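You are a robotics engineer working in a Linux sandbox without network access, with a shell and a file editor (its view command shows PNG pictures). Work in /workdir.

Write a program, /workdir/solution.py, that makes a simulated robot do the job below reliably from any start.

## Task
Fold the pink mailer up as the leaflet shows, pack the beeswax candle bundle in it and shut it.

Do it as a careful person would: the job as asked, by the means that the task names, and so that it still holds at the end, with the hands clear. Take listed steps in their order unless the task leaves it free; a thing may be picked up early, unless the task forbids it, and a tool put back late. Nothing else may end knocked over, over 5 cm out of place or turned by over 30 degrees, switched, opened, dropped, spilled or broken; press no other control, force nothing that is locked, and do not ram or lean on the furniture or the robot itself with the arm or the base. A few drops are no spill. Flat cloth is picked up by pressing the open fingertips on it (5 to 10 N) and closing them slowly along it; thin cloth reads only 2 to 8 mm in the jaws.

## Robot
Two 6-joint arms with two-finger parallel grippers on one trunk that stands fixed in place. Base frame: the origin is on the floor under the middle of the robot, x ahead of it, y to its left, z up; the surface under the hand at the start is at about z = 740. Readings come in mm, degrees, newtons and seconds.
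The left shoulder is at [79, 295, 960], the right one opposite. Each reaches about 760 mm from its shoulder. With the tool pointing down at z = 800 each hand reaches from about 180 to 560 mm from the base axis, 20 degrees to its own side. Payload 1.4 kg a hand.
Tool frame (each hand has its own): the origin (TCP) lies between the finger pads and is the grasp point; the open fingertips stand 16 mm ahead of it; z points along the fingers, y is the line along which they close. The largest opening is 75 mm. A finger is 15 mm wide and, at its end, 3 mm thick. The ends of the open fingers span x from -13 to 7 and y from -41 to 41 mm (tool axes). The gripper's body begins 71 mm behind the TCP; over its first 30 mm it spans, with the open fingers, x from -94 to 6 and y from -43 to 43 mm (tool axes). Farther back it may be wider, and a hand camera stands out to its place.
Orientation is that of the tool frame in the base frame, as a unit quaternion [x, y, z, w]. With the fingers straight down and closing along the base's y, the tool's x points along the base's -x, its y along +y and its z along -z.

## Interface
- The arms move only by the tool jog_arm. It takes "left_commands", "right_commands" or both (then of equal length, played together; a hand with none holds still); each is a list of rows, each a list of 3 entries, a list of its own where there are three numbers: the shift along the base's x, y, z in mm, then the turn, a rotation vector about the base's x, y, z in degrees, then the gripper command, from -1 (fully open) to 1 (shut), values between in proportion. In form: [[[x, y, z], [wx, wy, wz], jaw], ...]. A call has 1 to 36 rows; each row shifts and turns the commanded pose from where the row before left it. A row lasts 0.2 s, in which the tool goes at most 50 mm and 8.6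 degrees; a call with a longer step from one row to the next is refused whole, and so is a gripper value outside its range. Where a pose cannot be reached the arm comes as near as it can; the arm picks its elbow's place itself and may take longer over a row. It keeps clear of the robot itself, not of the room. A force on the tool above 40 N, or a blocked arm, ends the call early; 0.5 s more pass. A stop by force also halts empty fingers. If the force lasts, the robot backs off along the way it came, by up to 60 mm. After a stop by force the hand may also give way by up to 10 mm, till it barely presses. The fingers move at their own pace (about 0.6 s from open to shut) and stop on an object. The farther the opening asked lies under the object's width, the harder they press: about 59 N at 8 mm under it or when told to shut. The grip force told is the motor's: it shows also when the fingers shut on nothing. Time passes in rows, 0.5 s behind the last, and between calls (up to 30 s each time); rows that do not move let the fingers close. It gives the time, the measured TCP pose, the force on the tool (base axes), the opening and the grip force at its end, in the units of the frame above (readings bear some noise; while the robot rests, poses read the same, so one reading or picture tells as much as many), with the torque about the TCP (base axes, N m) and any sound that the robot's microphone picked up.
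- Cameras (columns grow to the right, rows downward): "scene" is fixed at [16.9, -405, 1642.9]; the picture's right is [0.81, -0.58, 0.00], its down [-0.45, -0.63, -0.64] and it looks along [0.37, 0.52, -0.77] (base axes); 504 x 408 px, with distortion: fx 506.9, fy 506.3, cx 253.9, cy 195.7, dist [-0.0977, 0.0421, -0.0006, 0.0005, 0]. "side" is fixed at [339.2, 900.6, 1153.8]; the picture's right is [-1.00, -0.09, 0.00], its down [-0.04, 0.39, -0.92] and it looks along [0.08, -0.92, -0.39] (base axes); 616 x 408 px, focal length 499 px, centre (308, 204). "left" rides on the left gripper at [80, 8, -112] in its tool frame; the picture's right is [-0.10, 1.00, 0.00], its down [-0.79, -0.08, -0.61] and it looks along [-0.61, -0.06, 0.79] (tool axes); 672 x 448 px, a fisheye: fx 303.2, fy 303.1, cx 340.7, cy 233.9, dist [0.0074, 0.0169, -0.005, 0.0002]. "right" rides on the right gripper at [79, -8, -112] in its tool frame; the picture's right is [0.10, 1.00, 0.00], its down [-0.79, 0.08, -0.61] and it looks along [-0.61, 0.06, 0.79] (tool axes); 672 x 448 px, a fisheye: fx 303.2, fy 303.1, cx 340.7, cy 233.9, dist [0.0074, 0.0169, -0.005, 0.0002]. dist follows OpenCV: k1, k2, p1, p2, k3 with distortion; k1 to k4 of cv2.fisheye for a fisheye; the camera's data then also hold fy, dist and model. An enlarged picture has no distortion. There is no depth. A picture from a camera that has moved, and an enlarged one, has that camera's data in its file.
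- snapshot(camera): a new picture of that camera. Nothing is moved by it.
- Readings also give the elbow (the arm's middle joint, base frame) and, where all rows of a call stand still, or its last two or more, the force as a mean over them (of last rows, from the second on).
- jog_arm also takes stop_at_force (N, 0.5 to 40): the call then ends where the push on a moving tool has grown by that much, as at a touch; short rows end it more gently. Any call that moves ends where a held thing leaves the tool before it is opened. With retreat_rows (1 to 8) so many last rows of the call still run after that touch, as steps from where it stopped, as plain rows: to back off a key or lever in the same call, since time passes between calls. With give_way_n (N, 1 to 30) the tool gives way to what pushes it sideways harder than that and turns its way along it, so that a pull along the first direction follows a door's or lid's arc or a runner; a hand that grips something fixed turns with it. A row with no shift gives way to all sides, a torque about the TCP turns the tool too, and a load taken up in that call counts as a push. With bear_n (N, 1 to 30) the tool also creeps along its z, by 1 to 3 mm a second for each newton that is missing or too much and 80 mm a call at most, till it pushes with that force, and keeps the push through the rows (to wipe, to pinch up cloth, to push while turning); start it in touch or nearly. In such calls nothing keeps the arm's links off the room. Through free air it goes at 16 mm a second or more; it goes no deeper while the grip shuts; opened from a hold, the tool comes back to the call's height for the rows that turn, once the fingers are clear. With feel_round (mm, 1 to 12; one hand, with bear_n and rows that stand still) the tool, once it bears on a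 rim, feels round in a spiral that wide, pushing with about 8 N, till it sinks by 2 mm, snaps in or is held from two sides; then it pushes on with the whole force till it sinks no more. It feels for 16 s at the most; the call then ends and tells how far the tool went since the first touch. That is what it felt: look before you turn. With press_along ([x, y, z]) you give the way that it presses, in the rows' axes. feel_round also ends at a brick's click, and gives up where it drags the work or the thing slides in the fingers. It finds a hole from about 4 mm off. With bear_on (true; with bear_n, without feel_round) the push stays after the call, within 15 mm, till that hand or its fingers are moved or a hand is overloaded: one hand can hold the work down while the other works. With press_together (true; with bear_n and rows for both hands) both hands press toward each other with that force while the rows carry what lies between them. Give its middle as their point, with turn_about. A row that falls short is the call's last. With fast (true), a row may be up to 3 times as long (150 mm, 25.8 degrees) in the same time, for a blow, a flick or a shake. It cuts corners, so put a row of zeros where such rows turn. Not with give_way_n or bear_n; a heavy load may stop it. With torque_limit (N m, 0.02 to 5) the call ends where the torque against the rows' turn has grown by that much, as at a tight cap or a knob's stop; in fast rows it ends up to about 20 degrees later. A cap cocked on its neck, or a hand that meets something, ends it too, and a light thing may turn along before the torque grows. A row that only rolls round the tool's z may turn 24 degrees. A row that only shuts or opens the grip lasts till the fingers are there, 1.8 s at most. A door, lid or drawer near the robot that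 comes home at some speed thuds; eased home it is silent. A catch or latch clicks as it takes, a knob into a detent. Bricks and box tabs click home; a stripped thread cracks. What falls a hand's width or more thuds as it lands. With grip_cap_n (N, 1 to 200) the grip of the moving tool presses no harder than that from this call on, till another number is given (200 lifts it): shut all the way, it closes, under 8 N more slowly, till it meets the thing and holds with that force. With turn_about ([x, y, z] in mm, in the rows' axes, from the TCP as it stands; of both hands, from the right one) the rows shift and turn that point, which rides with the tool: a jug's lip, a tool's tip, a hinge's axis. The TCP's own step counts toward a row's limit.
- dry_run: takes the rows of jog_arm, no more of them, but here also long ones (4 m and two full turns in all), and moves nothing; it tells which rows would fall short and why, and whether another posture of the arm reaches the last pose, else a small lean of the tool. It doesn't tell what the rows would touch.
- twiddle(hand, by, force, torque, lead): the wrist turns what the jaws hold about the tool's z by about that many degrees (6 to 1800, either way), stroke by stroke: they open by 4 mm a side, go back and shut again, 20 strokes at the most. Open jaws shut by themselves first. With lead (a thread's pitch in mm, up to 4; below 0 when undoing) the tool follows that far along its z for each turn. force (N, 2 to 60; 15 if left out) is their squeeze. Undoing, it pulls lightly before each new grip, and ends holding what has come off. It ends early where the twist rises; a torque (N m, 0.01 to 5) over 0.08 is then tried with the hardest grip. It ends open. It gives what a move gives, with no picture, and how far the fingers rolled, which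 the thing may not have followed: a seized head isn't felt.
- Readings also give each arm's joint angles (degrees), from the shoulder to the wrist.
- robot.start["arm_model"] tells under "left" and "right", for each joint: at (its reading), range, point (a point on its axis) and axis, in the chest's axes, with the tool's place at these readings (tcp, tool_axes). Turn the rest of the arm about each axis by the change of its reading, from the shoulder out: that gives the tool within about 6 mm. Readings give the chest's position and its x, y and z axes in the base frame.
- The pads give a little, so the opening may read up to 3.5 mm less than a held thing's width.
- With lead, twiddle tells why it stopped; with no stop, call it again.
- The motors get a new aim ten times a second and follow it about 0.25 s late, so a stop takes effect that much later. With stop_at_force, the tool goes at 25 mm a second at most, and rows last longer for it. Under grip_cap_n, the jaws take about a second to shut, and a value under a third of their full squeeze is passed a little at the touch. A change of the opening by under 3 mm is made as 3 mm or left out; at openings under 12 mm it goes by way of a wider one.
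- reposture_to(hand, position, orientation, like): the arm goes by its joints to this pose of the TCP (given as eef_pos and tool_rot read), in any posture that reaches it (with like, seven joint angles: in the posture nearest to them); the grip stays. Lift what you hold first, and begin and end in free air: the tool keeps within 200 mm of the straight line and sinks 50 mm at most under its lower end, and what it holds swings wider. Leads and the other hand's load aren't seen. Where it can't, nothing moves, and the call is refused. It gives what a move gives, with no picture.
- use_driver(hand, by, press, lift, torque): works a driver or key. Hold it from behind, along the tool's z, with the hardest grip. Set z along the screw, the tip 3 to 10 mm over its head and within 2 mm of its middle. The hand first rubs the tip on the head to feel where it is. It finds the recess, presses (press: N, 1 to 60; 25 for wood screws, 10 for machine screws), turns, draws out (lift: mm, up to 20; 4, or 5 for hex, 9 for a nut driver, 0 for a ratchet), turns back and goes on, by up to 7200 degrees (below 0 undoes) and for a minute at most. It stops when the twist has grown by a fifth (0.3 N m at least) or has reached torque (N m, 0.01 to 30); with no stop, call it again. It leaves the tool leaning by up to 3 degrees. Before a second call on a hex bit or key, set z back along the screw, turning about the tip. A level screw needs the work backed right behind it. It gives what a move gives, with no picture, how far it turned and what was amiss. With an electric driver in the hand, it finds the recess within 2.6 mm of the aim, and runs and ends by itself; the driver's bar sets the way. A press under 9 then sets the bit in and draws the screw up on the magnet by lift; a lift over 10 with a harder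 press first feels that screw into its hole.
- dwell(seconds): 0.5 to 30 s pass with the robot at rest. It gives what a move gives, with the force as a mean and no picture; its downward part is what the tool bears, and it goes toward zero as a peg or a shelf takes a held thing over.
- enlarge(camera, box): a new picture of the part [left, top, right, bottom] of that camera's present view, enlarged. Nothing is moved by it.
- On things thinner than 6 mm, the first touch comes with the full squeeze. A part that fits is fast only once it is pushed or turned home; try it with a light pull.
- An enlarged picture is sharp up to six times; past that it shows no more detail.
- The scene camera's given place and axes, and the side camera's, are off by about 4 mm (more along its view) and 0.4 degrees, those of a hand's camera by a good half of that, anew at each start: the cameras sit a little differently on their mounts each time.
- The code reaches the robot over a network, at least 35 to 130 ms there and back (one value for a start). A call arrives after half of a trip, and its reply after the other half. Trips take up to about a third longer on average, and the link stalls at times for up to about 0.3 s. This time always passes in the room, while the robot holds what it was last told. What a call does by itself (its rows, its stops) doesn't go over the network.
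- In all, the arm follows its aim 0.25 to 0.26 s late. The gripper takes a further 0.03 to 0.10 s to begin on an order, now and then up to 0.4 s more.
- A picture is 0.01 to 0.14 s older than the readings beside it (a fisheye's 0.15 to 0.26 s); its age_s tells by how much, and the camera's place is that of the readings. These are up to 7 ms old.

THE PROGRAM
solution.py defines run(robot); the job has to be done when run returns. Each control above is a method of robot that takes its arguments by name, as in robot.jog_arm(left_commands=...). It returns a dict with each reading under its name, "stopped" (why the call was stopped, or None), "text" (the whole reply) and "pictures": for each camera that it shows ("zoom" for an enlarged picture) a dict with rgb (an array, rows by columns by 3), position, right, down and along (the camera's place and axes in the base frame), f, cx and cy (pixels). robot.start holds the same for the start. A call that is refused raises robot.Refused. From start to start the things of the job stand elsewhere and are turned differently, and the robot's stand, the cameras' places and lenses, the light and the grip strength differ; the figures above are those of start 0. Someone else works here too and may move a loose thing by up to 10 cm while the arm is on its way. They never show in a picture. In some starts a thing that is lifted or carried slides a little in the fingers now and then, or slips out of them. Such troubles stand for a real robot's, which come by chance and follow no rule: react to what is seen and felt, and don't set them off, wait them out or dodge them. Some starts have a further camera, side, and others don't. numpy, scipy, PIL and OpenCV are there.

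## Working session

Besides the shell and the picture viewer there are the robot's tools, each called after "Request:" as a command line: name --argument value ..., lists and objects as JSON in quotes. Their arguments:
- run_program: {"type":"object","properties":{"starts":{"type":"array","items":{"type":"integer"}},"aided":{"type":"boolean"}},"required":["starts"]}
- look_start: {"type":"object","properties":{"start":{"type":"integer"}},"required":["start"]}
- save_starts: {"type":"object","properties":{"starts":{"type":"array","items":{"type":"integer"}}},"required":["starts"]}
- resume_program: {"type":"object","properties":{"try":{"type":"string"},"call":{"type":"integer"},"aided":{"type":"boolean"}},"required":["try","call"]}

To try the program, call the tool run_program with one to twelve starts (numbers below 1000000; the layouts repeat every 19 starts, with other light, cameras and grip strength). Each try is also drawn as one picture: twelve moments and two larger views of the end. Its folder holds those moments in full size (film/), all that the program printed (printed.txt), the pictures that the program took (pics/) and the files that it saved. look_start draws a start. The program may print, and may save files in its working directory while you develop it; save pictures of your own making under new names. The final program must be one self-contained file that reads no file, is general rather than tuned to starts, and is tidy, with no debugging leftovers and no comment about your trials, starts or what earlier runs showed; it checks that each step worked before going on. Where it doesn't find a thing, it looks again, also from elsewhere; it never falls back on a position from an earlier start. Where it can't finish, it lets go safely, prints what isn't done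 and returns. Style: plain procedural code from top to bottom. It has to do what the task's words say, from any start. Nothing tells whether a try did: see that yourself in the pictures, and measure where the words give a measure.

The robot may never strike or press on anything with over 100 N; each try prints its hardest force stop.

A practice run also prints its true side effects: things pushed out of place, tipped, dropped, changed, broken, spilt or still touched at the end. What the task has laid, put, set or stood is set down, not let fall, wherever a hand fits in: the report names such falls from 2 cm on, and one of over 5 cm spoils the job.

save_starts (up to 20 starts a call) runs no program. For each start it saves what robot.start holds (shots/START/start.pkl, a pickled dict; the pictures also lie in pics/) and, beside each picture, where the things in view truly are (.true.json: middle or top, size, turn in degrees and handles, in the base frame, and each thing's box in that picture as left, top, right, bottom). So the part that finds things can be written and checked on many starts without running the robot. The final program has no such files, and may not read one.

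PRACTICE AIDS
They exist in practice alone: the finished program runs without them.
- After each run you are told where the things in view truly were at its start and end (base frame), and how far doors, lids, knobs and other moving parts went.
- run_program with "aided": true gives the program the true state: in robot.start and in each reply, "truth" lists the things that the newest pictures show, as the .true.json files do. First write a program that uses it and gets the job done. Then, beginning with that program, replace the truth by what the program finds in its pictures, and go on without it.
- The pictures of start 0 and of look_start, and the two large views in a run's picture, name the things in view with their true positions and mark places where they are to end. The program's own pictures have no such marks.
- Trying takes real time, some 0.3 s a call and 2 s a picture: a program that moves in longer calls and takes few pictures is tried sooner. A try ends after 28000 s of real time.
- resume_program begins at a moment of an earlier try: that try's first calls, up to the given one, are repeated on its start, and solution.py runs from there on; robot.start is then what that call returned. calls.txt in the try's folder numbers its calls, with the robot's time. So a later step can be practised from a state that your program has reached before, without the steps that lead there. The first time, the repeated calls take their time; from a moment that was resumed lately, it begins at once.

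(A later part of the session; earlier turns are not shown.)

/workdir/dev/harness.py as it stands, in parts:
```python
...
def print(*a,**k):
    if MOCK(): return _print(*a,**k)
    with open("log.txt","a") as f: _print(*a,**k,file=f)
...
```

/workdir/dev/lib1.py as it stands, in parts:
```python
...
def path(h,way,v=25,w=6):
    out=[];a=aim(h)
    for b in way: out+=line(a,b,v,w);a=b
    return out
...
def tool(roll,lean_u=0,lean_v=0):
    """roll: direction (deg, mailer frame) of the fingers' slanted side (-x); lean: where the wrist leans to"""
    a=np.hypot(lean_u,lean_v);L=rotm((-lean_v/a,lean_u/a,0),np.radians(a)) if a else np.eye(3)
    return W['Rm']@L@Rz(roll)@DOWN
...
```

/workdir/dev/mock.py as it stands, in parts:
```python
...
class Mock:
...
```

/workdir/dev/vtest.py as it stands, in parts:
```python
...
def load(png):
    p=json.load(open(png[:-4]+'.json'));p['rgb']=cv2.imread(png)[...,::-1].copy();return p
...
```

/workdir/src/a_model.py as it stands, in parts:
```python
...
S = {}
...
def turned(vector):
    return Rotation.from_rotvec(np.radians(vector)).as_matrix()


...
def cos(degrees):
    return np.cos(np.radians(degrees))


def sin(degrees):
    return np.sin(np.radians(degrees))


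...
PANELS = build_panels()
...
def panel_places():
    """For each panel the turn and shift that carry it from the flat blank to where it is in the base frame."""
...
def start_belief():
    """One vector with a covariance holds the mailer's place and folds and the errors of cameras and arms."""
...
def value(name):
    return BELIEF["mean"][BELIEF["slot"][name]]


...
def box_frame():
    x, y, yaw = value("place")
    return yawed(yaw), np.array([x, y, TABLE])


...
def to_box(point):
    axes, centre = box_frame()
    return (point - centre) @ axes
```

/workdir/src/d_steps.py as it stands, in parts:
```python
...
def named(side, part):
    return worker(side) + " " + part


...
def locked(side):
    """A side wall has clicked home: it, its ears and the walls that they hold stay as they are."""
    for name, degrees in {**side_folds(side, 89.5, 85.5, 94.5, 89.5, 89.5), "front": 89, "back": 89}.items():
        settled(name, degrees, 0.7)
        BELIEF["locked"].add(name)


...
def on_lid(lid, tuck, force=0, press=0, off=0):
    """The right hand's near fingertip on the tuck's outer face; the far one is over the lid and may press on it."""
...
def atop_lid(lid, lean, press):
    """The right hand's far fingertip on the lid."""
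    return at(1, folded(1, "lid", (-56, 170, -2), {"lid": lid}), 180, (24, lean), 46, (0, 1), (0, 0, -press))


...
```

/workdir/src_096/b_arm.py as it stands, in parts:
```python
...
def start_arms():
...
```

```bash
cd /workdir && for s in 24 28 29 30 35 36 37 23 33; do echo "-- $s"; grep -A22 "== pack_bundle" runs/097_start$s/log.txt | grep -v -E "see|==|!!" | sed -E 's/np.float64\(([0-9.]+)\)/\1/; s/ (rw|lw)=[0-9?]+//g; s/ ba=[0-9/]+//; s/\/-?[0-9]+//g; s/ w4[0-9.]+//; s/^\[[0-9]+\] //' | paste - - | sed -n 4,10p | cut -c1-150; done
```

```text
-- 24
[50.0, 87, 4, 0]: lid=56 tu=91 | box [3 8 1] 0	e[ 3.4 -1.1 -2.4] r[-0.4 -0.8 -0.1] F[ 1 -3 5] g2 [-3.1 -0.1  0. ]
[52.0, 100, 4.5, 0]: lid=59 tu=100 | box [1 7 1] -1	e[ 0.7 0.1 -0.2] r[ 0.2 -0.2 -0.2] F[ 3 -7 5] g2 [-1.6 -0.   0. ]
[54.0, 112, 5, 1]: lid=59 tu=113 | box [1 8 1] -1	e[-2.1 -1.7 1.1] r[-0.3 0.4 0.3] F[ 7 -11  2] g3 [-2.1 -0.   0. ]
[63, 113, 5, 3]: lid=27 tu=101 | box [ 7 10  1] 2	e[-9.6 14.1 14.2] r[ 3.2 2.6 -0 ] F[-5 6 2] g4 [-12.7  -0.2   0. ]
[72, 111, 5, 3]: lt=92 li=88 lid=35 tu=68 | box [ 6 -3  1] 0	e[-5.3 11.2 10.1] r[ 2.5 1.9 -0.4] F[ 2 -1 6] g2 [-21.1  -0.4   0. ]
turned: lt=92 li=88 lid=12 tu=80 | box [  9 -10   2] 4	e[-5.1 24.6 11.1] r[ 6.2 0.5 -1.5] F[ 3 -2 9] g7
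pressed: lt=92 li=88 lid=14 tu=86 | box [ 10 -10   8] 4 tilt 7	e[-7.3 35.4 21.2] r[ 8.6 0.2 -1.7] F[ 2 -2 17] g6
-- 28
[50.0, 87, 4, 0]: lid=53 tu=91 | box [-0  2  1] 0	e[ 2 -0.1 0.1] r[-0.1 -0.1 -0.1] F[ 1 -3 6] g1 [-2.1 -0.1  0. ]
[52.0, 100, 4.5, 0]: lid=57 tu=98 | box [-0  2  1] 0	e[ 2.3 -1.7 0.1] r[-0.2 -0.6 -0.1] F[ 2 -5 5] g2 [-2.8 -0.1  0. ]
[54.0, 112, 5, 1]: lid=47 tu=126 | box [-1  2  1] -1	e[-8.7 9.4 5.6] r[ 1.8 2.2 -0.1] F[ 5 -8 3] g1 [-3.3 -0.1  0. ]
[63, 113, 5, 3]: lid=53 tu=124 | box [1 3 1] 0	e[-6.1 3.7 6.9] r[0.9 1.4 0.1] F[-5 2 2] g2 [-6.9 -0.2  0. ]
[72, 111, 5, 3]: lid=68 tu=120 | box [7 5 1] 1	e[1.2 1.1 0.9] r[-0 -0.3 -0 ] F[-5 2 3] g3 [-9.5 -0.3  0. ]
turned: lid=76 tu=100 | box [9 3 1] 1	e[ 6.6 0.9 -5.6] r[ 0.3 -1.7 -0.4] F[ 4 -4 5] g5
pressed: lid=91 tu=88 | box [9 3 1] 1	e[ 6.8 1.4 -3.9] r[ 0.4 -1.9 -0.6] F[ 3 -4 12] g0
-- 29
[50.0, 87, 4, 0]: lid=53 tu=89 | box [-5 -6  1] 1	e[ 0.9 -0.6 -0.3] r[-0.2 -0.2 0.2] F[ 1 -2 6] g1 [-1.  -0.1  0. ]
[52.0, 100, 4.5, 0]: lid=59 tu=97 | box [-5 -5  1] 1	e[ 2.2 -2 -2.5] r[-0.3 -0.6 -0 ] F[ 2 -4 5] g2 [-1.4 -0.1  0. ]
[54.0, 112, 5, 1]: lid=61 tu=114 | box [-5 -5  1] 1	e[ 1 -0.9 -1.7] r[-0.3 -0.5 -0.1] F[ 6 -9 2] g2 [-2.2 -0.1  0. ]
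[63, 113, 5, 3]: lid=71 tu=110 | box [-5 -4  1] 1	e[ 0.1 -1.9 -3 ] r[-0.3 0.2 -0 ] F[-3 1 1] g1 [-2.8 -0.2  0. ]
[72, 111, 5, 3]: lid=78 tu=110 | box [-5 -5  1] 1	e[-0.1 0.7 1.2] r[ 0.3 0.2 -0.1] F[-2 -1 -0] g2 [-2.2 -0.1  0. ]
turned: lid=82 tu=96 | box [-6 -5  1] 1	e[ 2.4 -2 -9.1] r[-0.2 -0.9 0.2] F[ 3 -3 2] g1
pressed: lid=92 tu=88 | box [-6 -5  1] 1	e[ 2.5 -0.3 -4.2] r[ 0.1 -1.1 -0 ] F[ 2 -4 10] g0
-- 30
[50.0, 87, 4, 0]: lid=51 tu=95 | box [-3  1  1] 0	e[ 1.6 -1.2 -1.4] r[-0.2 -0.4 0.1] F[ 1 -3 6] g1 [-0.8 -0.   0. ]
[52.0, 100, 4.5, 0]: lid=47 tu=111 | box [-4  1  1] -1	e[-5.7 4.9 2.8] r[ 1.1 1.3 -0.1] F[ 2 -4 4] g1 [-0.8 -0.   0. ]
[54.0, 112, 5, 1]: lid=41 tu=119 | box [-3  3  1] 0	e[-10.2  4.5  7.6] r[1.3 2.2 0.4] F[ 3 -6 3] g2 [-3.5 -0.1  0. ]
[63, 113, 5, 3]: lid=54 tu=126 | box [4 5 1] 2	e[0.8 2.2 1.6] r[ 0.4 -0.2 0.1] F[-5 2 4] g3 [-8.2 -0.2  0. ]
[72, 111, 5, 3]: lid=67 tu=124 | box [7 5 1] 2	e[2.5 4.1 1.5] r[ 0.5 -0.2 -0.5] F[-3 1 0] g3 [-9.9 -0.3  0. ]
turned: lid=63 tu=117 | box [7 5 1] 2	e[5.5 7.1 3.2] r[ 1.9 -1.6 -0.5] F[ 4 -4 8] g7
pressed: lid=65 tu=111 | box [7 5 1] 2	e[ 6.1 9.2 15 ] r[ 3.2 -2.5 0.2] F[ 5 -6 18] g15
-- 35
[50.0, 87, 4, 0]: lid=52 tu=89 | box [3 6 1] -0	e[ 2.2 -0.7 -0.3] r[-0.3 -0.3 0 ] F[ 2 -1 6] g2 [-2.4 -0.1  0. ]
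[52.0, 100, 4.5, 0]: lid=57 tu=96 | box [2 6 1] -0	e[1.1 0.2 0.4] r[ 0 -0.3 -0.1] F[ 2 -5 5] g1 [-1.2 -0.   0. ]
[54.0, 112, 5, 1]: lid=59 tu=109 | box [1 7 1] -1	e[ 0.9 -1.1 0.4] r[-0.5 -0.1 -0.2] F[ 6 -9 2] g2 [-2.2 -0.   0. ]
[63, 113, 5, 3]: lid=70 tu=110 | box [1 6 1] -1	e[ 0 -1.7 -2 ] r[-0.2 0.1 0.1] F[-2 -1 1] g2 [-1.5 -0.   0. ]
[72, 111, 5, 3]: lid=79 tu=110 | box [1 7 1] -1	e[ 0.1 -0  0.5] r[ 0.2 -0  0 ] F[-3 -2 1] g2 [-1.8 -0.   0. ]
turned: lid=81 tu=97 | box [1 8 1] -1	e[ 2.7 -0.6 -8.9] r[ 0.1 -0.8 -0.1] F[ 4 -4 3] g0
pressed: lid=92 tu=88 | box [1 7 1] -1	e[ 3.6 -0.5 -5.9] r[ 0.1 -1.2 -0.3] F[ 3 -4 8] g0
-- 36
[50.0, 87, 4, 0]: lid=52 tu=92 | box [ 0 -9  1] -0	e[ 1.5 -0.5 -2.3] r[-0.3 -0.4 0.1] F[-1 -2 6] g1 [-1.4 -0.   0. ]
[52.0, 100, 4.5, 0]: lid=54 tu=97 | box [ 0 -8  1] -0	e[ 1.9 -0.6 3.5] r[-0 -0.2 -0.1] F[ 2 -5 6] g1 [-1.8 -0.   0. ]
[54.0, 112, 5, 1]: lid=51 tu=118 | box [ 0 -7  1] -0	e[-5.1 3.4 3.4] r[0.8 1.3 0.1] F[ 5 -8 1] g2 [-3.1 -0.1  0. ]
[63, 113, 5, 3]: lid=53 tu=122 | box [ 0 -6  1] 1	e[-5.2 4.3 4.2] r[1.2 1.2 0.2] F[-4 2 2] g2 [-4.7 -0.1  0. ]
[72, 111, 5, 3]: lid=64 tu=120 | box [ 4 -5  1] 2	e[-0.5 2.1 3.1] r[ 0.5 0.3 -0.1] F[-5 2 2] g3 [-7.1 -0.2  0. ]
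turned: lid=83 tu=96 | box [ 7 -6  1] 2	e[ 7.7 -2.5 -12.4] r[-0.7 -2 -0.4] F[ 4 -4 3] g1
pressed: lid=91 tu=88 | box [ 7 -6  1] 2	e[ 8  0.4 -4.8] r[-0.1 -1.8 -0.5] F[ 4 -3 11] g0
-- 37
[50.0, 87, 4, 0]: lid=51 tu=94 | box [2 0 1] 0	e[ 1.7 -0.3 1 ] r[-0.2 -0.3 -0.1] F[ 1 -2 6] g0 [-1.7 -0.   0. ]
[52.0, 100, 4.5, 0]: lid=57 tu=102 | box [2 1 1] 0	e[ 2.1 -0.7 -0.7] r[-0 -0.4 -0.1] F[ 2 -5 5] g2 [-2.1 -0.   0. ]
[54.0, 112, 5, 1]: lid=49 tu=121 | box [2 2 1] 0	e[-8.4 5.4 4 ] r[1.6 1.9 0.2] F[ 5 -8 3] g1 [-3.1 -0.   0. ]
[63, 113, 5, 3]: lid=55 tu=121 | box [4 2 1] 1	e[-5.3 2.2 4.5] r[0.7 1 0.1] F[-5 2 3] g2 [-4.8 -0.   0. ]
[72, 111, 5, 3]: lid=67 tu=120 | box [9 4 1] 2	e[1.5 1.6 1.6] r[ 0.2 -0 -0.3] F[-5 1 3] g2 [-5.8 -0.1  0. ]
turned: lid=75 tu=101 | box [10  3  1] 2	e[ 5.8 1.2 -4.3] r[ 0.4 -1.4 -0.3] F[ 3 -4 5] g4
pressed: lid=91 tu=88 | box [10  3  1] 2	e[ 5.5 1 -4.5] r[ 1.1 -1.8 -0.4] F[ 4 -3 8] g0
-- 23
[50.0, 87, 4, 0]: lid=52 tu=93 | box [ 4 -1  1] 0	e[ 1.3 -0.2 -1.4] r[-0.2 -0.1 0 ] F[ 0 -3 5] g1 [-1.6 -0.   0. ]
[52.0, 100, 4.5, 0]: lid=57 tu=98 | box [ 4 -1  1] 0	e[ 0.7 -2  0 ] r[-0.3 -0.3 -0 ] F[ 2 -5 4] g2 [-1.9 -0.   0. ]
[54.0, 112, 5, 1]: lid=59 tu=114 | box [4 0 1] 0	e[ 1.6 -0.8 -0.3] r[-0.1 -0.2 -0.1] F[ 6 -10  2] g2 [-3.4 -0.   0. ]
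[63, 113, 5, 3]: lid=70 tu=111 | box [4 1 1] 0	e[ 0.6 -1.9 -2.8] r[-0.3 -0.2 0.1] F[-2 -0 1] g2 [-2.9 -0.   0. ]
[72, 111, 5, 3]: lid=78 tu=110 | box [4 1 1] 0	e[ 0.4 -0.6 1 ] r[-0.3 0 -0.1] F[-3 -1 0] g2 [-2.9 -0.   0. ]
turned: lid=83 tu=96 | box [ 4 -0  1] 0	e[-0 -3.7 -9.2] r[-0.5 -0.5 0.2] F[ 1 -3 2] g0
pressed: lid=92 tu=88 | box [ 4 -0  1] 0	e[ 1.2 -2.9 -4.1] r[-0.3 -0.9 -0.1] F[ 3 -3 9] g0
-- 33
[50.0, 87, 4, 0]: lid=55 tu=92 | box [ -5 -10   1] 1	e[ 1.6 -1.3 -1.6] r[-0.4 -0.4 0 ] F[-0 -1 4] g2 [-1.4 -0.   0. ]
[52.0, 100, 4.5, 0]: lid=55 tu=100 | box [ -5 -10   1] 1	e[1.5 1.9 7 ] r[ 0.5 0.1 -0.4] F[ 2 -6 6] g1 [-1.4 -0.   0. ]
[54.0, 112, 5, 1]: lid=61 tu=113 | box [-5 -9  1] 0	e[ 0.6 -0.8 -0.8] r[-0.2 -0.3 0.1] F[ 5 -8 2] g2 [-2.4 -0.   0. ]
[63, 113, 5, 3]: lid=65 tu=117 | box [-5 -9  1] 0	e[-3.1 1.8 -0.9] r[0.5 0.7 0.1] F[-3 0 2] g2 [-1.8 -0.   0. ]
[72, 111, 5, 3]: lid=68 tu=119 | box [-5 -9  1] 0	e[-3.3 3.9 5.3] r[ 1.1 1.1 -0.2] F[-4 0 -0] g1 [-1.9 -0.   0. ]
turned: lid=74 tu=101 | box [-5 -9  1] 0	e[ 0.3 0.6 -3.6] r[ 0.3 -0.2 -0.2] F[ 2 -4 4] g5
pressed: lid=91 tu=88 | box [-5 -9  1] 0	e[ 1.9 0.4 -3.4] r[ 0.2 -0.7 -0.1] F[-3 1 6] g0
```

```bash
cd /workdir && for s in 30 19 32; do echo "-- $s"; grep -A70 "== pack_bundle" runs/097_start$s/log.txt | sed -E 's/np.float64\(([0-9]+)[.0-9]*\)/\1/; s/ (rw|lw)=8[7-9]\??//g; s/ ba=9[0-9/]+//; s/ w4[0-9.]+//; s/^\[[0-9]+\] //' | tr '\n' '~' | sed 's/~e\[/ e[/g' | tr '~' '\n' | cut -c1-150 | tail -n +9; done; sed -n 1,75p src/a_model.py | grep -n -i -A28 "PANELS" | head -50
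```

```text
-- 30
  !! 1004.5 ['stopped in row 1 (right hand): the held thing left the tool; the commanded pose is now the measured one'] [1.3, 0.0, -0.5] [-1.1, -1.6, 
[72, 111, 5, 3]: lid=67/-19 tu=124/50 | box [7 5 1] 2 e[2.5 4.1 1.5] r[ 0.5 -0.2 -0.5] F[-3 1 0] g3 [-9.9 -0.3  0. ]
turned: lid=63/-19 tu=117/50 | box [7 5 1] 2 e[5.5 7.1 3.2] r[ 1.9 -1.6 -0.5] F[ 4 -4 8] g7
pressed: lid=65/-19 tu=111/50 | box [7 5 1] 2 e[ 6.1 9.2 15 ] r[ 3.2 -2.5 0.2] F[ 5 -6 18] g15
  !! 1018.9 ['stopped in row 8 (right hand): the held thing left the tool; the commanded pose is now the measured one'] [1.3, 0.2, -1.2] [0.4, 1.2, -2
free: lid=42/-19 tu=72/50 | box [5 2 1] 2
outline 123.24883270263672 264.4853210449219
stop: lid=38/41 tu=72 | box [-1  5  1] 0 e[-1.4 1.4 0.7] r[0.2 0.3 0.2] F[-0 -5 2] w0.0 g41
[55, 64, 3, 0]: lid=50/41 tu=80/70 | box [-0  3  1] 1 e[ 2.1 2.1 -3 ] r[-0.2 -0.6 -0.4] F[1 0 2] g0 [-0.3 -0.   0. ]
[49, 74, 3, 0]: lid=47/41 tu=80/70 | box [-0  3  1] 1 e[ 2.5 -1.6 -2.8] r[-0.3 -1  0.1] F[ 3 -4 -0] g0 [0.3 0.  0. ]
[50, 87, 4, 0]: lid=45/41 tu=94/70 | box [-0  3  1] 1 e[-1.3 2.2 2.9] r[0.7 0.1 0 ] F[ 2 -2 3] g0 [-0.2 -0.   0. ]
[52, 100, 4.5, 0]: lid=50/41 tu=107/70 | box [-0  4  1] 1 e[-1.6 2  0.1] r[ 0.6 0.4 -0.1] F[-0 -2 4] g1 [-1.2 -0.1  0. ]
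[54, 112, 5, 1]: lid=52/41 tu=116/70 | box [-0  5  1] 1 e[-0.3 0.8 0.4] r[-0  0.2 -0.1] F[ 4 -7 0] g1 [-3.6 -0.2  0. ]
[63, 113, 5, 3]: lid=62/41 tu=116/70 | box [-0  6  1] 1 e[-0.7 -0.3 -0.2] r[-0  0.1 0.3] F[-4 1 3] g2 [-4.  -0.2  0. ]
[72, 111, 5, 3]: lid=70/41 tu=115/70 | box [1 6 1] 2 e[0.6 0.2 0.2] r[-0 -0.2 -0.1] F[-3 1 1] g2 [-5.1 -0.3  0. ]
  !! 1079.8 ['stopped in row 3 (right hand): the held thing left the tool; the commanded pose is now the measured one'] [0.7, 0.0, -0.2] [0.5, 0.5, 2.
turned: lid=81/41 tu=97/70 | box [1 6 1] 2 e[ 4.6 -1.3 -10.2] r[ 0.1 -1.1 -0.6] F[ 3 -2 3] g1
pressed: lid=91/41 tu=88/70 | box [1 6 1] 2 e[ 5.4 0.5 -5.7] r[ 0 -1.3 -0.7] F[ 3 -4 9] g0
free: lid=91/41 tu=88/70 | box [1 6 1] 2
outline 109.9886474609375 197.8435516357422
end:?/88 lid=91?/41 tu=88?/70 | box [1 6 1] 2
== close_mailer call 666
-- 19
outline 147.68655395507812 242.8140869140625
stop: lid=52/56 tu=46/42 | box [-1  0  1] 0 e[-0.9 0.5 0.5] r[-0.2 0.1 0.1] F[ 0 -7 2] w0.0 g45
[70, 64, 3, 0]: lid=68/56 tu=69/42 | box [2 0 1] 1 e[1.2 1.6 0.4] r[ 0.1 -0.2 -0.2] F[ 2 -1 4] g1 [0.2 0.  0. ]
[64, 74, 3, 0]: lid=67/56 tu=68/42 | box [ 2 -0  1] -0 e[-0.8 -0.5 -2.7] r[ 0.3 -0  0.3] F[ 2 -4 -1] g1 [0.8 0.  0. ]
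[50, 87, 4, 0]: lid=58 tu=67/42 | box [2 1 1] 1 e[-0.3 0.4 3 ] r[ 0.1 0.4 -0.2] F[ 1 -4 -0] g1 [0. 0. 0.]
[52, 100, 4.5, 0]: lid=64/56 tu=79/42 | box [4 4 2] 3 e[ 2.9 -1.4 -2.9] r[-0.5 -1  0 ] F[ 3 -7 4] g2 [1.8 0.1 0. ]
[54, 112, 5, 1]: lid=66/56 tu=93/42 | box [4 5 2] 3 e[ 3.4 -3.9 -2.4] r[-0.8 -0.8 -0.2] F[ 6 -12  2] g2 [0.9 0.  0. ]
[63, 113, 5, 3]: lid=76/56 tu=85/42 | box [4 6 1] 4 e[ 3.3 -5.3 -3.1] r[-1.2 -0.9 0.1] F[-2 -3 1] g3 [1.2 0.1 0. ]
[72, 111, 5, 3]: lid=80/56 tu=80/42 | box [3 5 1] 3 e[ 2.7 -2.7 2.8] r[-0.4 -0.8 -0 ] F[-1 -7 5] g3 [3.9 0.2 0. ]
turned: lid=85/56 tu=55/42 | box [3 8 1] 4 e[ 7.4 -2.9 -12.7] r[-1 -1.4 -0.3] F[ 3 -5 2] g0
pressed: lid=86/56 tu=45/42 | box [3 7 1] 5 e[ 7.6 -0.8 -0.2] r[-0.1 -1.8 -0.8] F[ 4 -6 11] g0
free: lid=53 tu=46/42 | box [3 7 1] 5
outline 144.47427368164062 237.78562927246094
stop: lid=53/57 tu=46/41 | box [-1  0  1] 0 e[-0.7 0.1 -0.1] r[ 0  0.3 -0 ] F[-0 -5 2] w0.0 g45
[71, 64, 3, 0]: lid=70/57 tu=68/41 | box [ 2 -2  1] 0 e[ 1.9 0.5 -0.5] r[ 0.3 -0.1 -0.1] F[ 1 -2 3] g1 [0.7 0.1 0. ]
[65, 74, 3, 0]: lid=68/57 tu=68/41 | box [ 2 -2  1] 0 e[-2.6 -0.5 -1 ] r[-0.1 0.8 0.3] F[ 4 -5 -0] g0 [0.7 0.1 0. ]
[51, 87, 4, 0]: lid=59 tu=72/41 | box [3 1 2] 2 e[ 1.2 -0  0.7] r[-0.1 0 -0 ] F[-1 -4 -1] g1 [1.7 0.2 0. ]
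[53, 100, 4.5, 0]: lid=60/57 tu=89/41 | box [3 2 2] 2 e[ 0.3 -1.7 0.8] r[-0.2 -0.4 0 ] F[ 3 -9 2] g2 [1.  0.2 0. ]
[55, 112, 5, 1]: lid=63/57 tu=106/41 | box [3 4 2] 2 e[ 1.3 -1 -0.9] r[-0.3 -0.3 -0.1] F[ 4 -11  1] g3 [-0.5 -0.1  0. ]
[63, 113, 5, 3]: lid=73/57 tu=101/41 | box [6 6 1] 4 e[ 3.6 -1.9 -4 ] r[-0.7 -0.6 -0.2] F[-2 1 -0] g2 [0.9 0.1 0. ]
[72, 111, 5, 3]: lid=77/57 tu=105/41 | box [5 5 1] 3 e[1.5 0.1 1.9] r[ 0 -0.3 -0.3] F[-2 -1 -0] g2 [0.9 0.1 0. ]
turned: lid=83/57 tu=95/41 | box [4 3 1] 3 e[ 2.9 -2.2 -9.9] r[-0.5 -0.5 -0 ] F[ 2 -5 1] g0
pressed: lid=92/57 tu=88/41 | box [4 3 1] 3 e[ 3.3 -0.6 -4.7] r[-0.3 -0.6 -0 ] F[ 3 -5 9] g0
free: lid=92/57 tu=88/41 | box [4 3 1] 3
outline 109.00413513183594 192.66258239746094
end:?/88 lid=92?/57 tu=88?/41 | box [4 1 1] 4
== close_mailer call 715
-- 32
[40, 74, 3, 0]: lid=38/-15 tu=78/48 | box [-0 -4  1] 1 e[-0.1 0.1 1.3] r[0 0.1 0.2] F[-3 3 3] g0 [-0.1 -0.   0. ]
[50, 87, 4, 0]: lid=50/-15 tu=91/48 | box [-0 -1  1] 1 e[ 1.7 0.6 -0.7] r[-0.2 -0.3 -0.1] F[-1 -2 5] g1 [-3.3 -0.2  0. ]
turned: lid=84/-15 tu=55/48 | box [-0 -1  1] 1 e[ 4.7 -8.1 -11.5] r[-1.5 -1.3 -0 ] F[ 3 -6 2] g0
pressed: lid=86/-15 tu=44/48 | box [-0 -1  1] 1 e[ 4.9 -4.8 1.9] r[-0.7 -1.3 -0.5] F[ 3 -6 12] g0
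free: lid=53/-15 tu=46 | box [-0 -1  1] 1
outline 145.591064453125 237.27008056640625
stop: lid=52/57 tu=46/41 | box [-2 -3  1] 0 e[0.4 0.1 1.4] r[ 0.2 -0.3 0.1] F[-1 -4 2] w0.0 g39
[70, 64, 3, 0]: lid=68/57 tu=68/41 | box [ 1 -5  1] -0 e[0.8 0.6 1.9] r[ 0.3 0 -0.1] F[ 1 -1 3] g1 [1.3 0.1 0. ]
[64, 74, 3, 0]: lid=67/57 tu=70/41 | box [ 1 -4  1] -0 e[ 1.5 -3.2 -3.8] r[-0.4 -0.5 0.3] F[ 4 -6 0] g1 [1.3 0.1 0. ]
[50, 87, 4, 0]:/91 lid=50/57 tu=88/41 | box [-0 -5  1] -0 e[0.6 1.4 2.5] r[0.1 0.1 0 ] F[ 2 -5 -1] g1 [1.8 0.2 0. ]
[52, 100, 4.5, 0]:/91 lid=52/57 tu=106/41 | box [-0 -4  2] -0 e[0.3 2.6 1.2] r[ 0.5 -0.1 -0.2] F[ 5 -8 2] g1 [1.1 0.1 0. ]
[54, 112, 5, 1]:/91 lid=56 tu=116/41 | box [-0 -3  1] -0 e[ 0.3 0.4 -1.2] r[ 0.2 -0.3 -0.1] F[ 5 -8 2] g1 [0.3 0.  0. ]
[63, 113, 5, 3]: lid=65/57 tu=111/41 | box [-0 -3  1] -0 e[-0.1 -2.1 -1.4] r[-0.4 -0.2 0.1] F[-2 1 0] g1 [-0. -0.  0.]
[72, 111, 5, 3]: lid=73/57 tu=110/41 | box [-0 -3  1] -0 e[0.1 0.1 0.5] r[-0.1 0 -0 ] F[-3 -0 0] g2 [0.6 0.1 0. ]
  !! 1271.6 ['stopped in row 4 (right hand): the held thing left the tool; the commanded pose is now the measured one'] [0.0, -1.0, 0.7] [0.4, 0.7, 0.
turned: lid=85/57 tu=94/41 | box [ 0 -2  1] -0 e[ 4.2 -0.4 -11.9] r[ 0.2 -1.2 -0.9] F[ 2 -4 3] g0
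pressed: lid=92/57 tu=88/41 | box [ 0 -2  1] -0 e[ 4.3 1.8 -4.4] r[ 0.4 -1.3 -0.9] F[ 3 -5 10] g0
free: lid=92/57 tu=88/41 | box [ 0 -2  1] -0
outline 109.33759307861328 196.65924072265625
end:?/88 lid=92?/57 tu=88?/41 | box [-0 -4  1] 1
== close_mailer call 753
```

```bash
cd /workdir && ls runs/097_start30/film; grep -n -E "tuck|wing|\"lid\"" src/a_model.py | cut -c1-220; grep -n STIFFNESS src/a_model.py; grep -E "^\[10[01][0-9]\]" -A1 runs/097_start30/log.txt | cut -c1-140
```

```text
00_0s.png
01_35s.png
02_83s.png
03_119s.png
04_172s.png
05_269s.png
06_382s.png
07_586s.png
08_691s.png
09_809s.png
10_966s.png
11_1108s.png
96:    wing = [(84.6, 108.7), (91.5, 109.7), (97.5, 113), (105.5, 119.5), (113.5, 129.6), (120.5, 141),
103:        "lid": ("back", (0, 104.9), (0, 1), both_halves([(85.7, 104.9), (85.7, 209.7)])),
104:        "tuck": ("lid", (0, 209.7), (0, 1),
110:                ("wing", "lid", 84.6, wing),
141:    kinds = dict(lid=(-40, 91.5), tuck=(-22, 100), wing=(-22, 105), ear=(-25, 110), outer=(-4, 91))
11:STIFFNESS = np.array([80, 80, 80, 11.5, 10, 10])
[1006] [72, 111, 5, 3]: ba=92/88 lid=67/-19 lw=88 tu=124/50 rw=88 | box [7 5 1] 2
e[2.5 4.1 1.5] r[ 0.5 -0.2 -0.5] F[-3 1 0] w46.2 g3 [-9.9 -0.3  0. ]
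[1009] turned: ba=92/88 lid=63/-19 lw=88 tu=117/50 rw=88 | box [7 5 1] 2
e[5.5 7.1 3.2] r[ 1.9 -1.6 -0.5] F[ 4 -4 8] w46.9 g7
[1010] pressed: ba=91/88 lid=65/-19 lw=88 tu=111/50 rw=88 | box [7 5 1] 2
e[ 6.1 9.2 15 ] r[ 3.2 -2.5 0.2] F[ 5 -6 18] w48.3 g15
```

```bash
cd /workdir && sed -n 94,118p src/a_model.py; cat > /tmp/g.py <<'E'
import sys;sys.path.insert(0,'/workdir/dev');sys.path.append('/workdir')
import mock,numpy as np
so=mock.so
import cv2
m=mock.Mock(6);so.S.update(robot=m,reading=m.start,hold=None);so.start_belief();so.start_arms()
so.value('place')[:]=(376,0,-90)
for s in(1,-1): so.locked(s);so.value(so.named(s,'wing'))[:]=88
def draw(goal,e,r,lid,tuck,off,back=91):
    im=np.full((480,480,3),255,'u1');P=lambda p:(int(280+3*p[1]),int(470-3*p[2]))
    so.value('lid')[:]=lid;so.value('tuck')[:]=tuck;so.value('back')[:]=back
    for n,(R,t) in so.panel_places().items():
        if n in('base','front','back','lid','tuck','left wing'):
            for z in(0,2.6):
                o=so.PANELS[n]['outline'];X=so.to_box(np.c_[o,np.full(len(o),z)]@R.T+t)+[0,off,0];cv2.polylines(im,[np.array([P(p) for p in X])],True,(120,60,200),1)
    so.value('back')[:]=88
    g=goal();A=so.box_frame()[0];tool=so.turned(A@np.array(r))@g['tool'];tip=g['tip']+A@np.array(e)
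    f=mock.FP+[0,23,0];F=so.to_box(np.vstack([f,f*[1,-1,1]])@tool.T+tip)
    for p in F: cv2.circle(im,P(p),1,(0,0,0),-1)
    cv2.rectangle(im,P((0,-14+off,3)),P((0,36+off,37)),(0,200,220));cv2.putText(im,f'{lid} {tuck}',(5,15),0,.5,(0,0,0))
    return im
I=[draw(lambda:so.on_lid(54,112,5,1),(-10,4.5,7.6),(1.3,2.2,.4),41,119,1),draw(lambda:so.on_lid(72,111,5,3),(2.5,4.1,1.5),(.5,-.2,-.5),67,124,3),draw(lambda:so.atop_lid(76,0,6),(5.5,7.1,3.2),(1.9,-1.6,-.5),63,117,3),
 draw(lambda:so.atop_lid(91,7,10),(6.1,9.2,15),(3.2,-2.5,.2),65,111,3),draw(lambda:so.on_lid(54,112,5,1),(-2,-1.7,1.1),(-.3,.4,.3),59,113,7),draw(lambda:so.on_lid(63,113,5,3),(-9.6,14,14),(3.2,2.6,0),27,101,0),
 draw(lambda:so.on_lid(54,112,5,1),(1,-.9,-1.7),(-.3,-.5,0),61,114,-5),draw(lambda:so.on_lid(72,111,5,3),(0,.7,1.2),(.3,.2,0),78,110,-5),draw(lambda:so.atop_lid(76,0,6),(2.4,-2,-9),(-.2,-.9,.2),82,96,-5)]
cv2.imwrite('/tmp/a.png',np.vstack([np.hstack(I[i:i+3]) for i in(0,3,6)]))
E
python3 /tmp/g.py
```

```text
    ear = [(92.4, 57.4), (139.3, 57.4), (143.2, 61.4), (143.2, 87.3), (118.3, 101.6), (92.4, 103.6)]
    inner = [(153.7, 51.7), (203.7, 48.7), (203.7, 41), (206.7, 37), (206.7, 20), (203.7, 17)]
    wing = [(84.6, 108.7), (91.5, 109.7), (97.5, 113), (105.5, 119.5), (113.5, 129.6), (120.5, 141),
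            (127.2, 153), (127.2, 189.7), (84.6, 204.3)]
    table = {
        "base": (None, (0, 0), (0, 1), both_halves([(95.7, -54), (95.7, 54)])),
        "front": ("base", (0, -54), (0, -1),
                  both_halves([(4, -95.2), (9.5, -100), (11, -105.4), (93.6, -105.4), (93.6, -54)])),
        "back": ("base", (0, 54), (0, 1), both_halves([(93.6, 54), (93.6, 104.9)])),
        "lid": ("back", (0, 104.9), (0, 1), both_halves([(85.7, 104.9), (85.7, 209.7)])),
        "tuck": ("lid", (0, 209.7), (0, 1),
                 both_halves([(80.4, 209.7), (80.4, 234), (78.6, 242.5), (74, 249.7), (66.8, 254.3), (58.4, 256)]))}
    for side, k in (("left", -1), ("right", 1)):
        for name, parent, crease, outline in (
                ("front ear", "front", 92.4, [(u, -v) for u, v in ear]),
                ("back ear", "back", 92.4, ear),
                ("wing", "lid", 84.6, wing),
                ("outer", "base", 95.7, [(95.7, -55.9), (146.7, -55.9), (146.7, 55.9), (95.7, 55.9)]),
                ("top", side + " outer", 146.7, [(146.7, -51.7), (153.7, -51.7), (153.7, 51.7), (146.7, 51.7)]),
                ("inner", side + " top", 153.7, inner + [(u, -v) for u, v in inner[::-1]])):
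            table[side + " " + name] = (parent, (k * crease, 0), (k, 0), [(k * u, v) for u, v in outline])
    panels = {}
    for name, (parent, crease, out, outline) in table.items():
        outline = np.array(outline, float)
        if cv2.contourArea(outline.astype("f4"), oriented=True) < 0:
```

View /tmp/a.png

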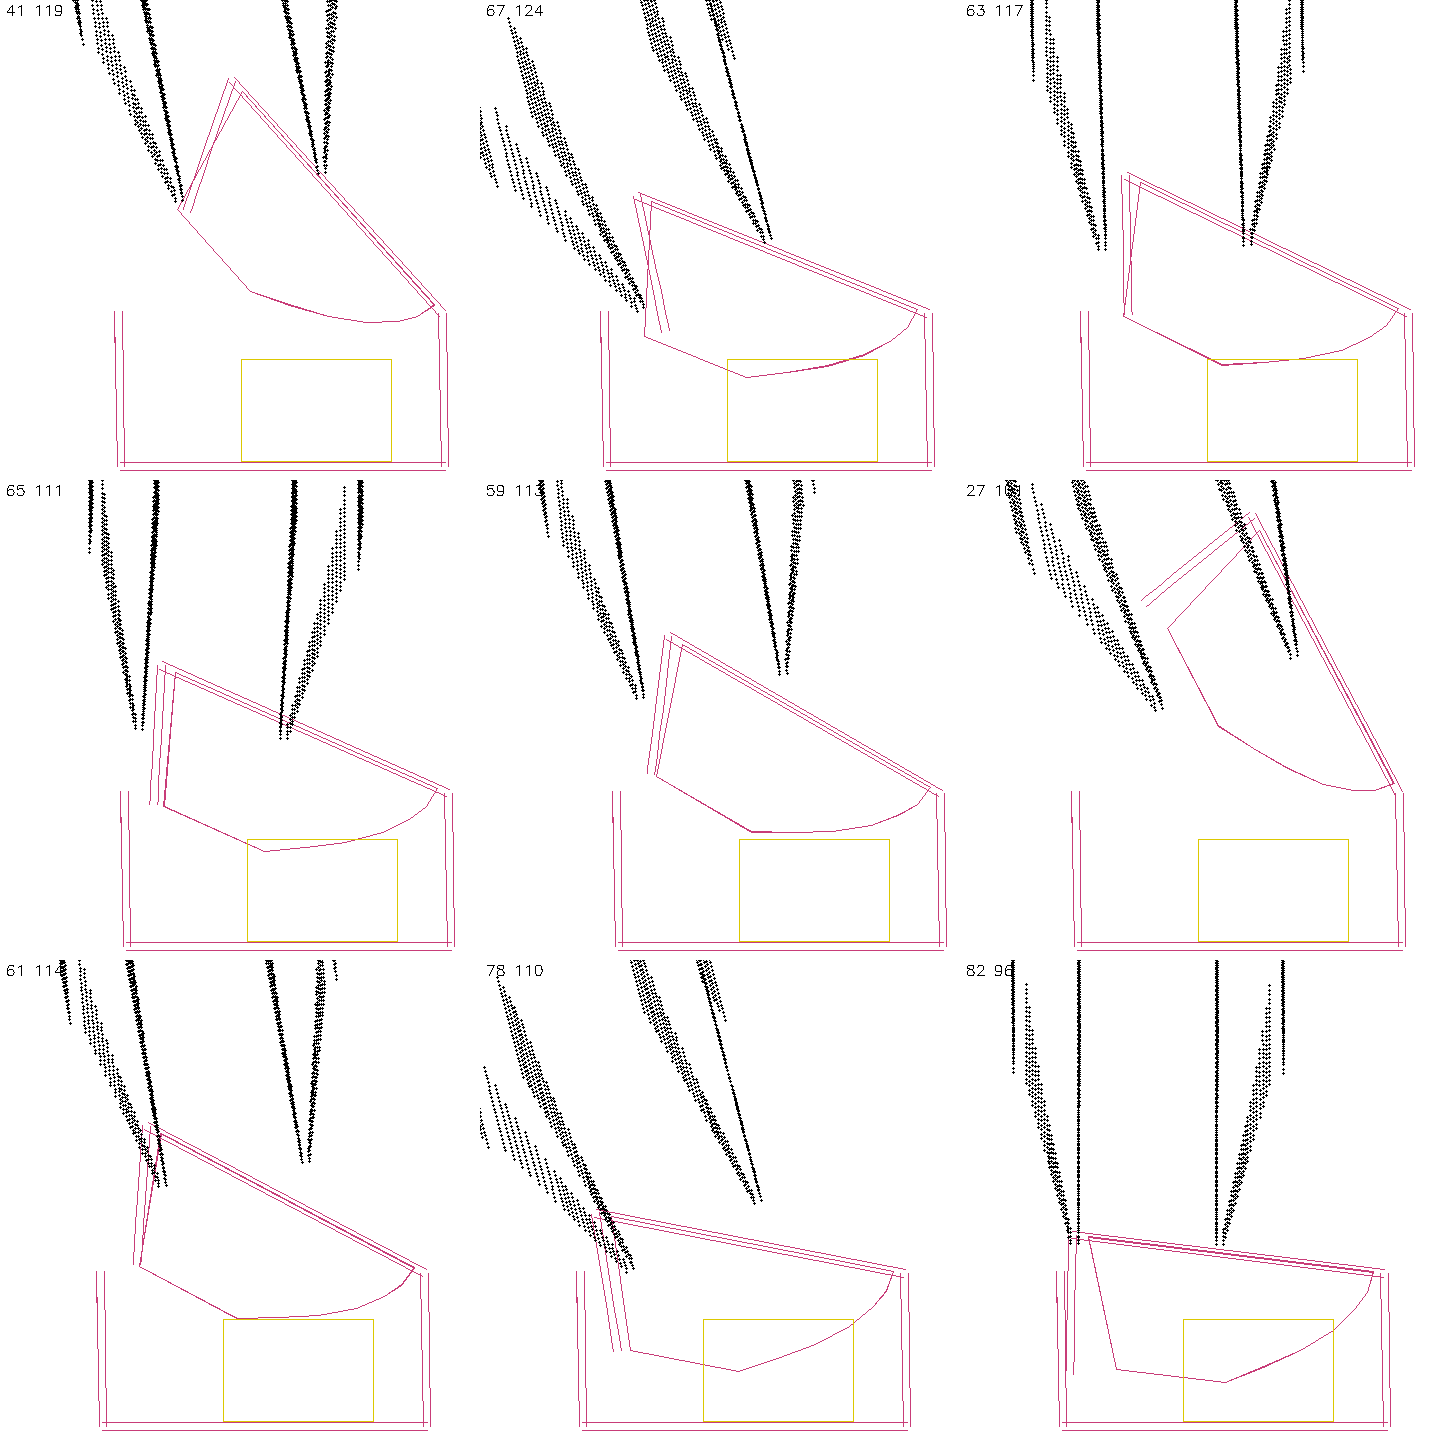

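```bash
cd /workdir && grep -H -E "^(inside|put)" runs/097_start{19,23,24,28,29,30,32,33,35,36,37}/log.txt runs/096_start*/log.txt | sed -E 's/runs\///; s/\/log.txt//; s/ [0-9.]+ (True|False)/ \1/' | cut -c1-110 | grep -E "inside|put" | awk '{k=$1; sub(/:.*/,"",k); if(k!=p) n=0; p=k; n++; if(n>1) print}'; python3 - <<'E'
import pickle,glob,numpy as np
for f in sorted(glob.glob('/workdir/runs/097_start30/see_0[7-9]*.pkl'))[-8:]:
    A,B,p,T,*a=pickle.load(open(f,'rb'));b=T['box'];d=np.array(T['bundle'][:2])-b[:2];c,s=np.cos(np.radians(b[3])),np.sin(np.radians(b[3]))
    print(f[-7:],p['name'],round(T['lid']),b[:4],np.round([d@[c,s],d@[-s,c]]),T['bundle'][3])
E
```

```text
097_start19:put e[-0.9 -0.9 3 ] r[-0.3 0.2 0.2] F[ 0 -1 4] w51.0 g14
097_start19:inside [-1.5 10.3] True [ 5.4 10.8 19. ]
097_start23:put e[-1.7 1.3 7.1] r[ 0.1 0.5 -0.2] F[ 2 -2 7] w50.9 g14
097_start23:inside [-3.8 12.5] True [-2.8 13.1 19. ]
097_start24:put e[-0.5 -0.6 7 ] r[0.4 0.3 0.2] F[ 3 -5 6] w50.8 g15
097_start24:inside [-6.3  9.8] True [-5.8 10.1 19. ]
097_start28:put e[ 0.4 -0.2 0.4] r[-0  0.1 0 ] F[-0 1 2] w51.1 g14
097_start28:put e[-1.1 1.1 7.4] r[0 0.5 0.3] F[ 2 -2 6] w50.8 g15
097_start28:inside [-6.1 14.5] True [-3.4 16.1 19. ]
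097_start29:put e[-1.4 1.5 7.5] r[0.4 0.5 0.2] F[ 1 -2 7] w50.8 g14
097_start29:inside [-6.  10.5] True [-5.  14.4 19. ]
097_start30:put e[-0.6 0.4 4.5] r[-0.2 0.2 0.1] F[-0 0 5] w50.8 g14
097_start30:inside [-3.8  8.2] True [-3.6 11.1 19. ]
097_start32:put e[-0.6 0.5 6.3] r[0.1 0.2 0.3] F[ 1 -1 6] w51.0 g15
097_start32:inside [-3.8 10.9] True [-3.6 12.1 19. ]
097_start33:put e[-1.1 1.1 5.8] r[-0  0.5 0.3] F[-0 -1 4] w51.1 g14
097_start33:inside [2.1 8.4] True [ 7.4 12.7 19. ]
097_start35:put e[-1.5 0.8 3.9] r[0.1 0.2 0.1] F[0 0 5] w51.0 g14
097_start35:inside [-6.1  9.3] True [-4.8 11.1 19. ]
097_start36:put e[-0.4 0.1 4.3] r[-0.3 0.2 0 ] F[ 1 -1 6] w50.8 g12
097_start36:inside [3.3 8.7] True [ 7.2  9.9 19. ]
097_start37:put e[-2.5 2.1 7.9] r[0.4 0.6 0.2] F[ 0 -2 4] w51.0 g16
097_start37:inside [-7.9 15.5] True [-7. 16. 19.]
097_start37:inside [-7.9 16. ] True [-7. 16. 19.]
097_start37:put e[-1.5 0  1.3] r[-0.1 0.2 0.4] F[ 0 -0 4] w54.3 g12
097_start37:inside [0.5 9.2] True [ 1.2 10.  19. ]
096_start1:put e[ 0.4 -0.1 5.5] r[-0.1 0  0.2] F[ 2 -2 6] w50.9 g17
096_start1:inside [-6.3  7.1] True [-5.8 11.1 19. ]
096_start11:put e[0.3 0.9 3.4] r[0 0.1 0 ] F[ 1 -1 4] w50.8 g13
096_start11:inside [-9.  11.5] True [-7.6 12.3 19. ]
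096_start11:inside [-8.5 11.8] True [-7.6 12.3 19. ]
096_start11:put e[-1.4 1.9 1 ] r[0.2 0.2 0.2] F[-1 -1 2] w54.2 g15
096_start11:inside [-1.   9.9] True [-0.6 11.  19. ]
096_start12:put e[-0.9 1.7 5.2] r[0.3 0.4 0.1] F[ 1 -1 6] w50.9 g15
096_start12:inside [-7.3 10.9] True [-6.8 12.1 19. ]
096_start12:inside [-7.  11.8] True [-6.8 12.1 19. ]
096_start12:put e[0.2 0.3 1.7] r[0.1 0.2 0.2] F[ 0 -1 3] w54.4 g14
096_start12:inside [3.4 7.7] True [ 2.2  9.  19. ]
096_start18:put e[-1.1 1.1 6.1] r[0.2 0.3 0.1] F[ 1 -1 7] w50.8 g16
096_start18:inside [-1.9  9.6] True [-1. 12. 19.]
096_start2:put e[-1.3 1  5.3] r[0.1 0.3 0.2] F[ 1 -1 6] w51.1 g14
096_start2:inside [-6.7  8.7] True [-6.6 12.2 19. ]
096_start3:put e[-2.3 0.3 4.4] r[0.2 0.3 0.4] F[-1 -1 6] w51.0 g16
096_start3:inside [-0.6  8.6] True [ 4.2 10.9 19. ]
096_start5:put e[-3.9 2.5 9.2] r[0.6 0.8 0.1] F[ 1 -1 9] w50.9 g14
096_start5:inside [-10.8  12.4] True [-9.8 12.2 19. ]
096_start5:inside [-10.4  11.3] True [-9.8 12.2 19. ]
096_start5:put e[-0.2 1.1 3 ] r[0.2 0.1 0.2] F[ 1 -2 4] w54.4 g14
096_start5:inside [1.9 8.7] True [ 2.2 10.  19. ]
096_start6:put e[-2.1 2.1 3.9] r[0.3 0.4 0.4] F[-0 -0 2] w50.9 g17
096_start6:inside [-4.3 10.5] True [-4.5 12.9 19. ]
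096_start7:put e[0.1 0 4.9] r[-0  0.2 0.1] F[ 1 -2 6] w51.0 g17
096_start7:inside [3.8 9.6] True [ 9.4 10.7 19. ]
096_start8:put e[-2.7 1  5.9] r[0.1 0.6 0.2] F[-0 -1 6] w50.8 g17
096_start8:inside [1.6 6.3] True [ 6. 10. 19.]
074.pkl right -21 (386.0, 4.0, 741.0, -88.0) [348.   2.] 0.0
075.pkl left -21 (386.0, 4.0, 741.0, -88.0) [347.  -6.] 0.0
076.pkl right -21 (386.0, 4.0, 741.0, -88.0) [-4. 11.] 90.0
077.pkl left -21 (386.0, 4.0, 741.0, -88.0) [-4. 11.] 90.0
078.pkl right -21 (386.0, 4.0, 741.0, -88.0) [-4. 11.] 90.0
079.pkl right 38 (378.0, -4.0, 741.0, -86.0) [-4. 12.] 92.0
080.pkl left 38 (378.0, -4.0, 741.0, -86.0) [-4. 12.] 92.0
081.pkl right 38 (378.0, -4.0, 741.0, -86.0) [-4. 12.] 92.0
```

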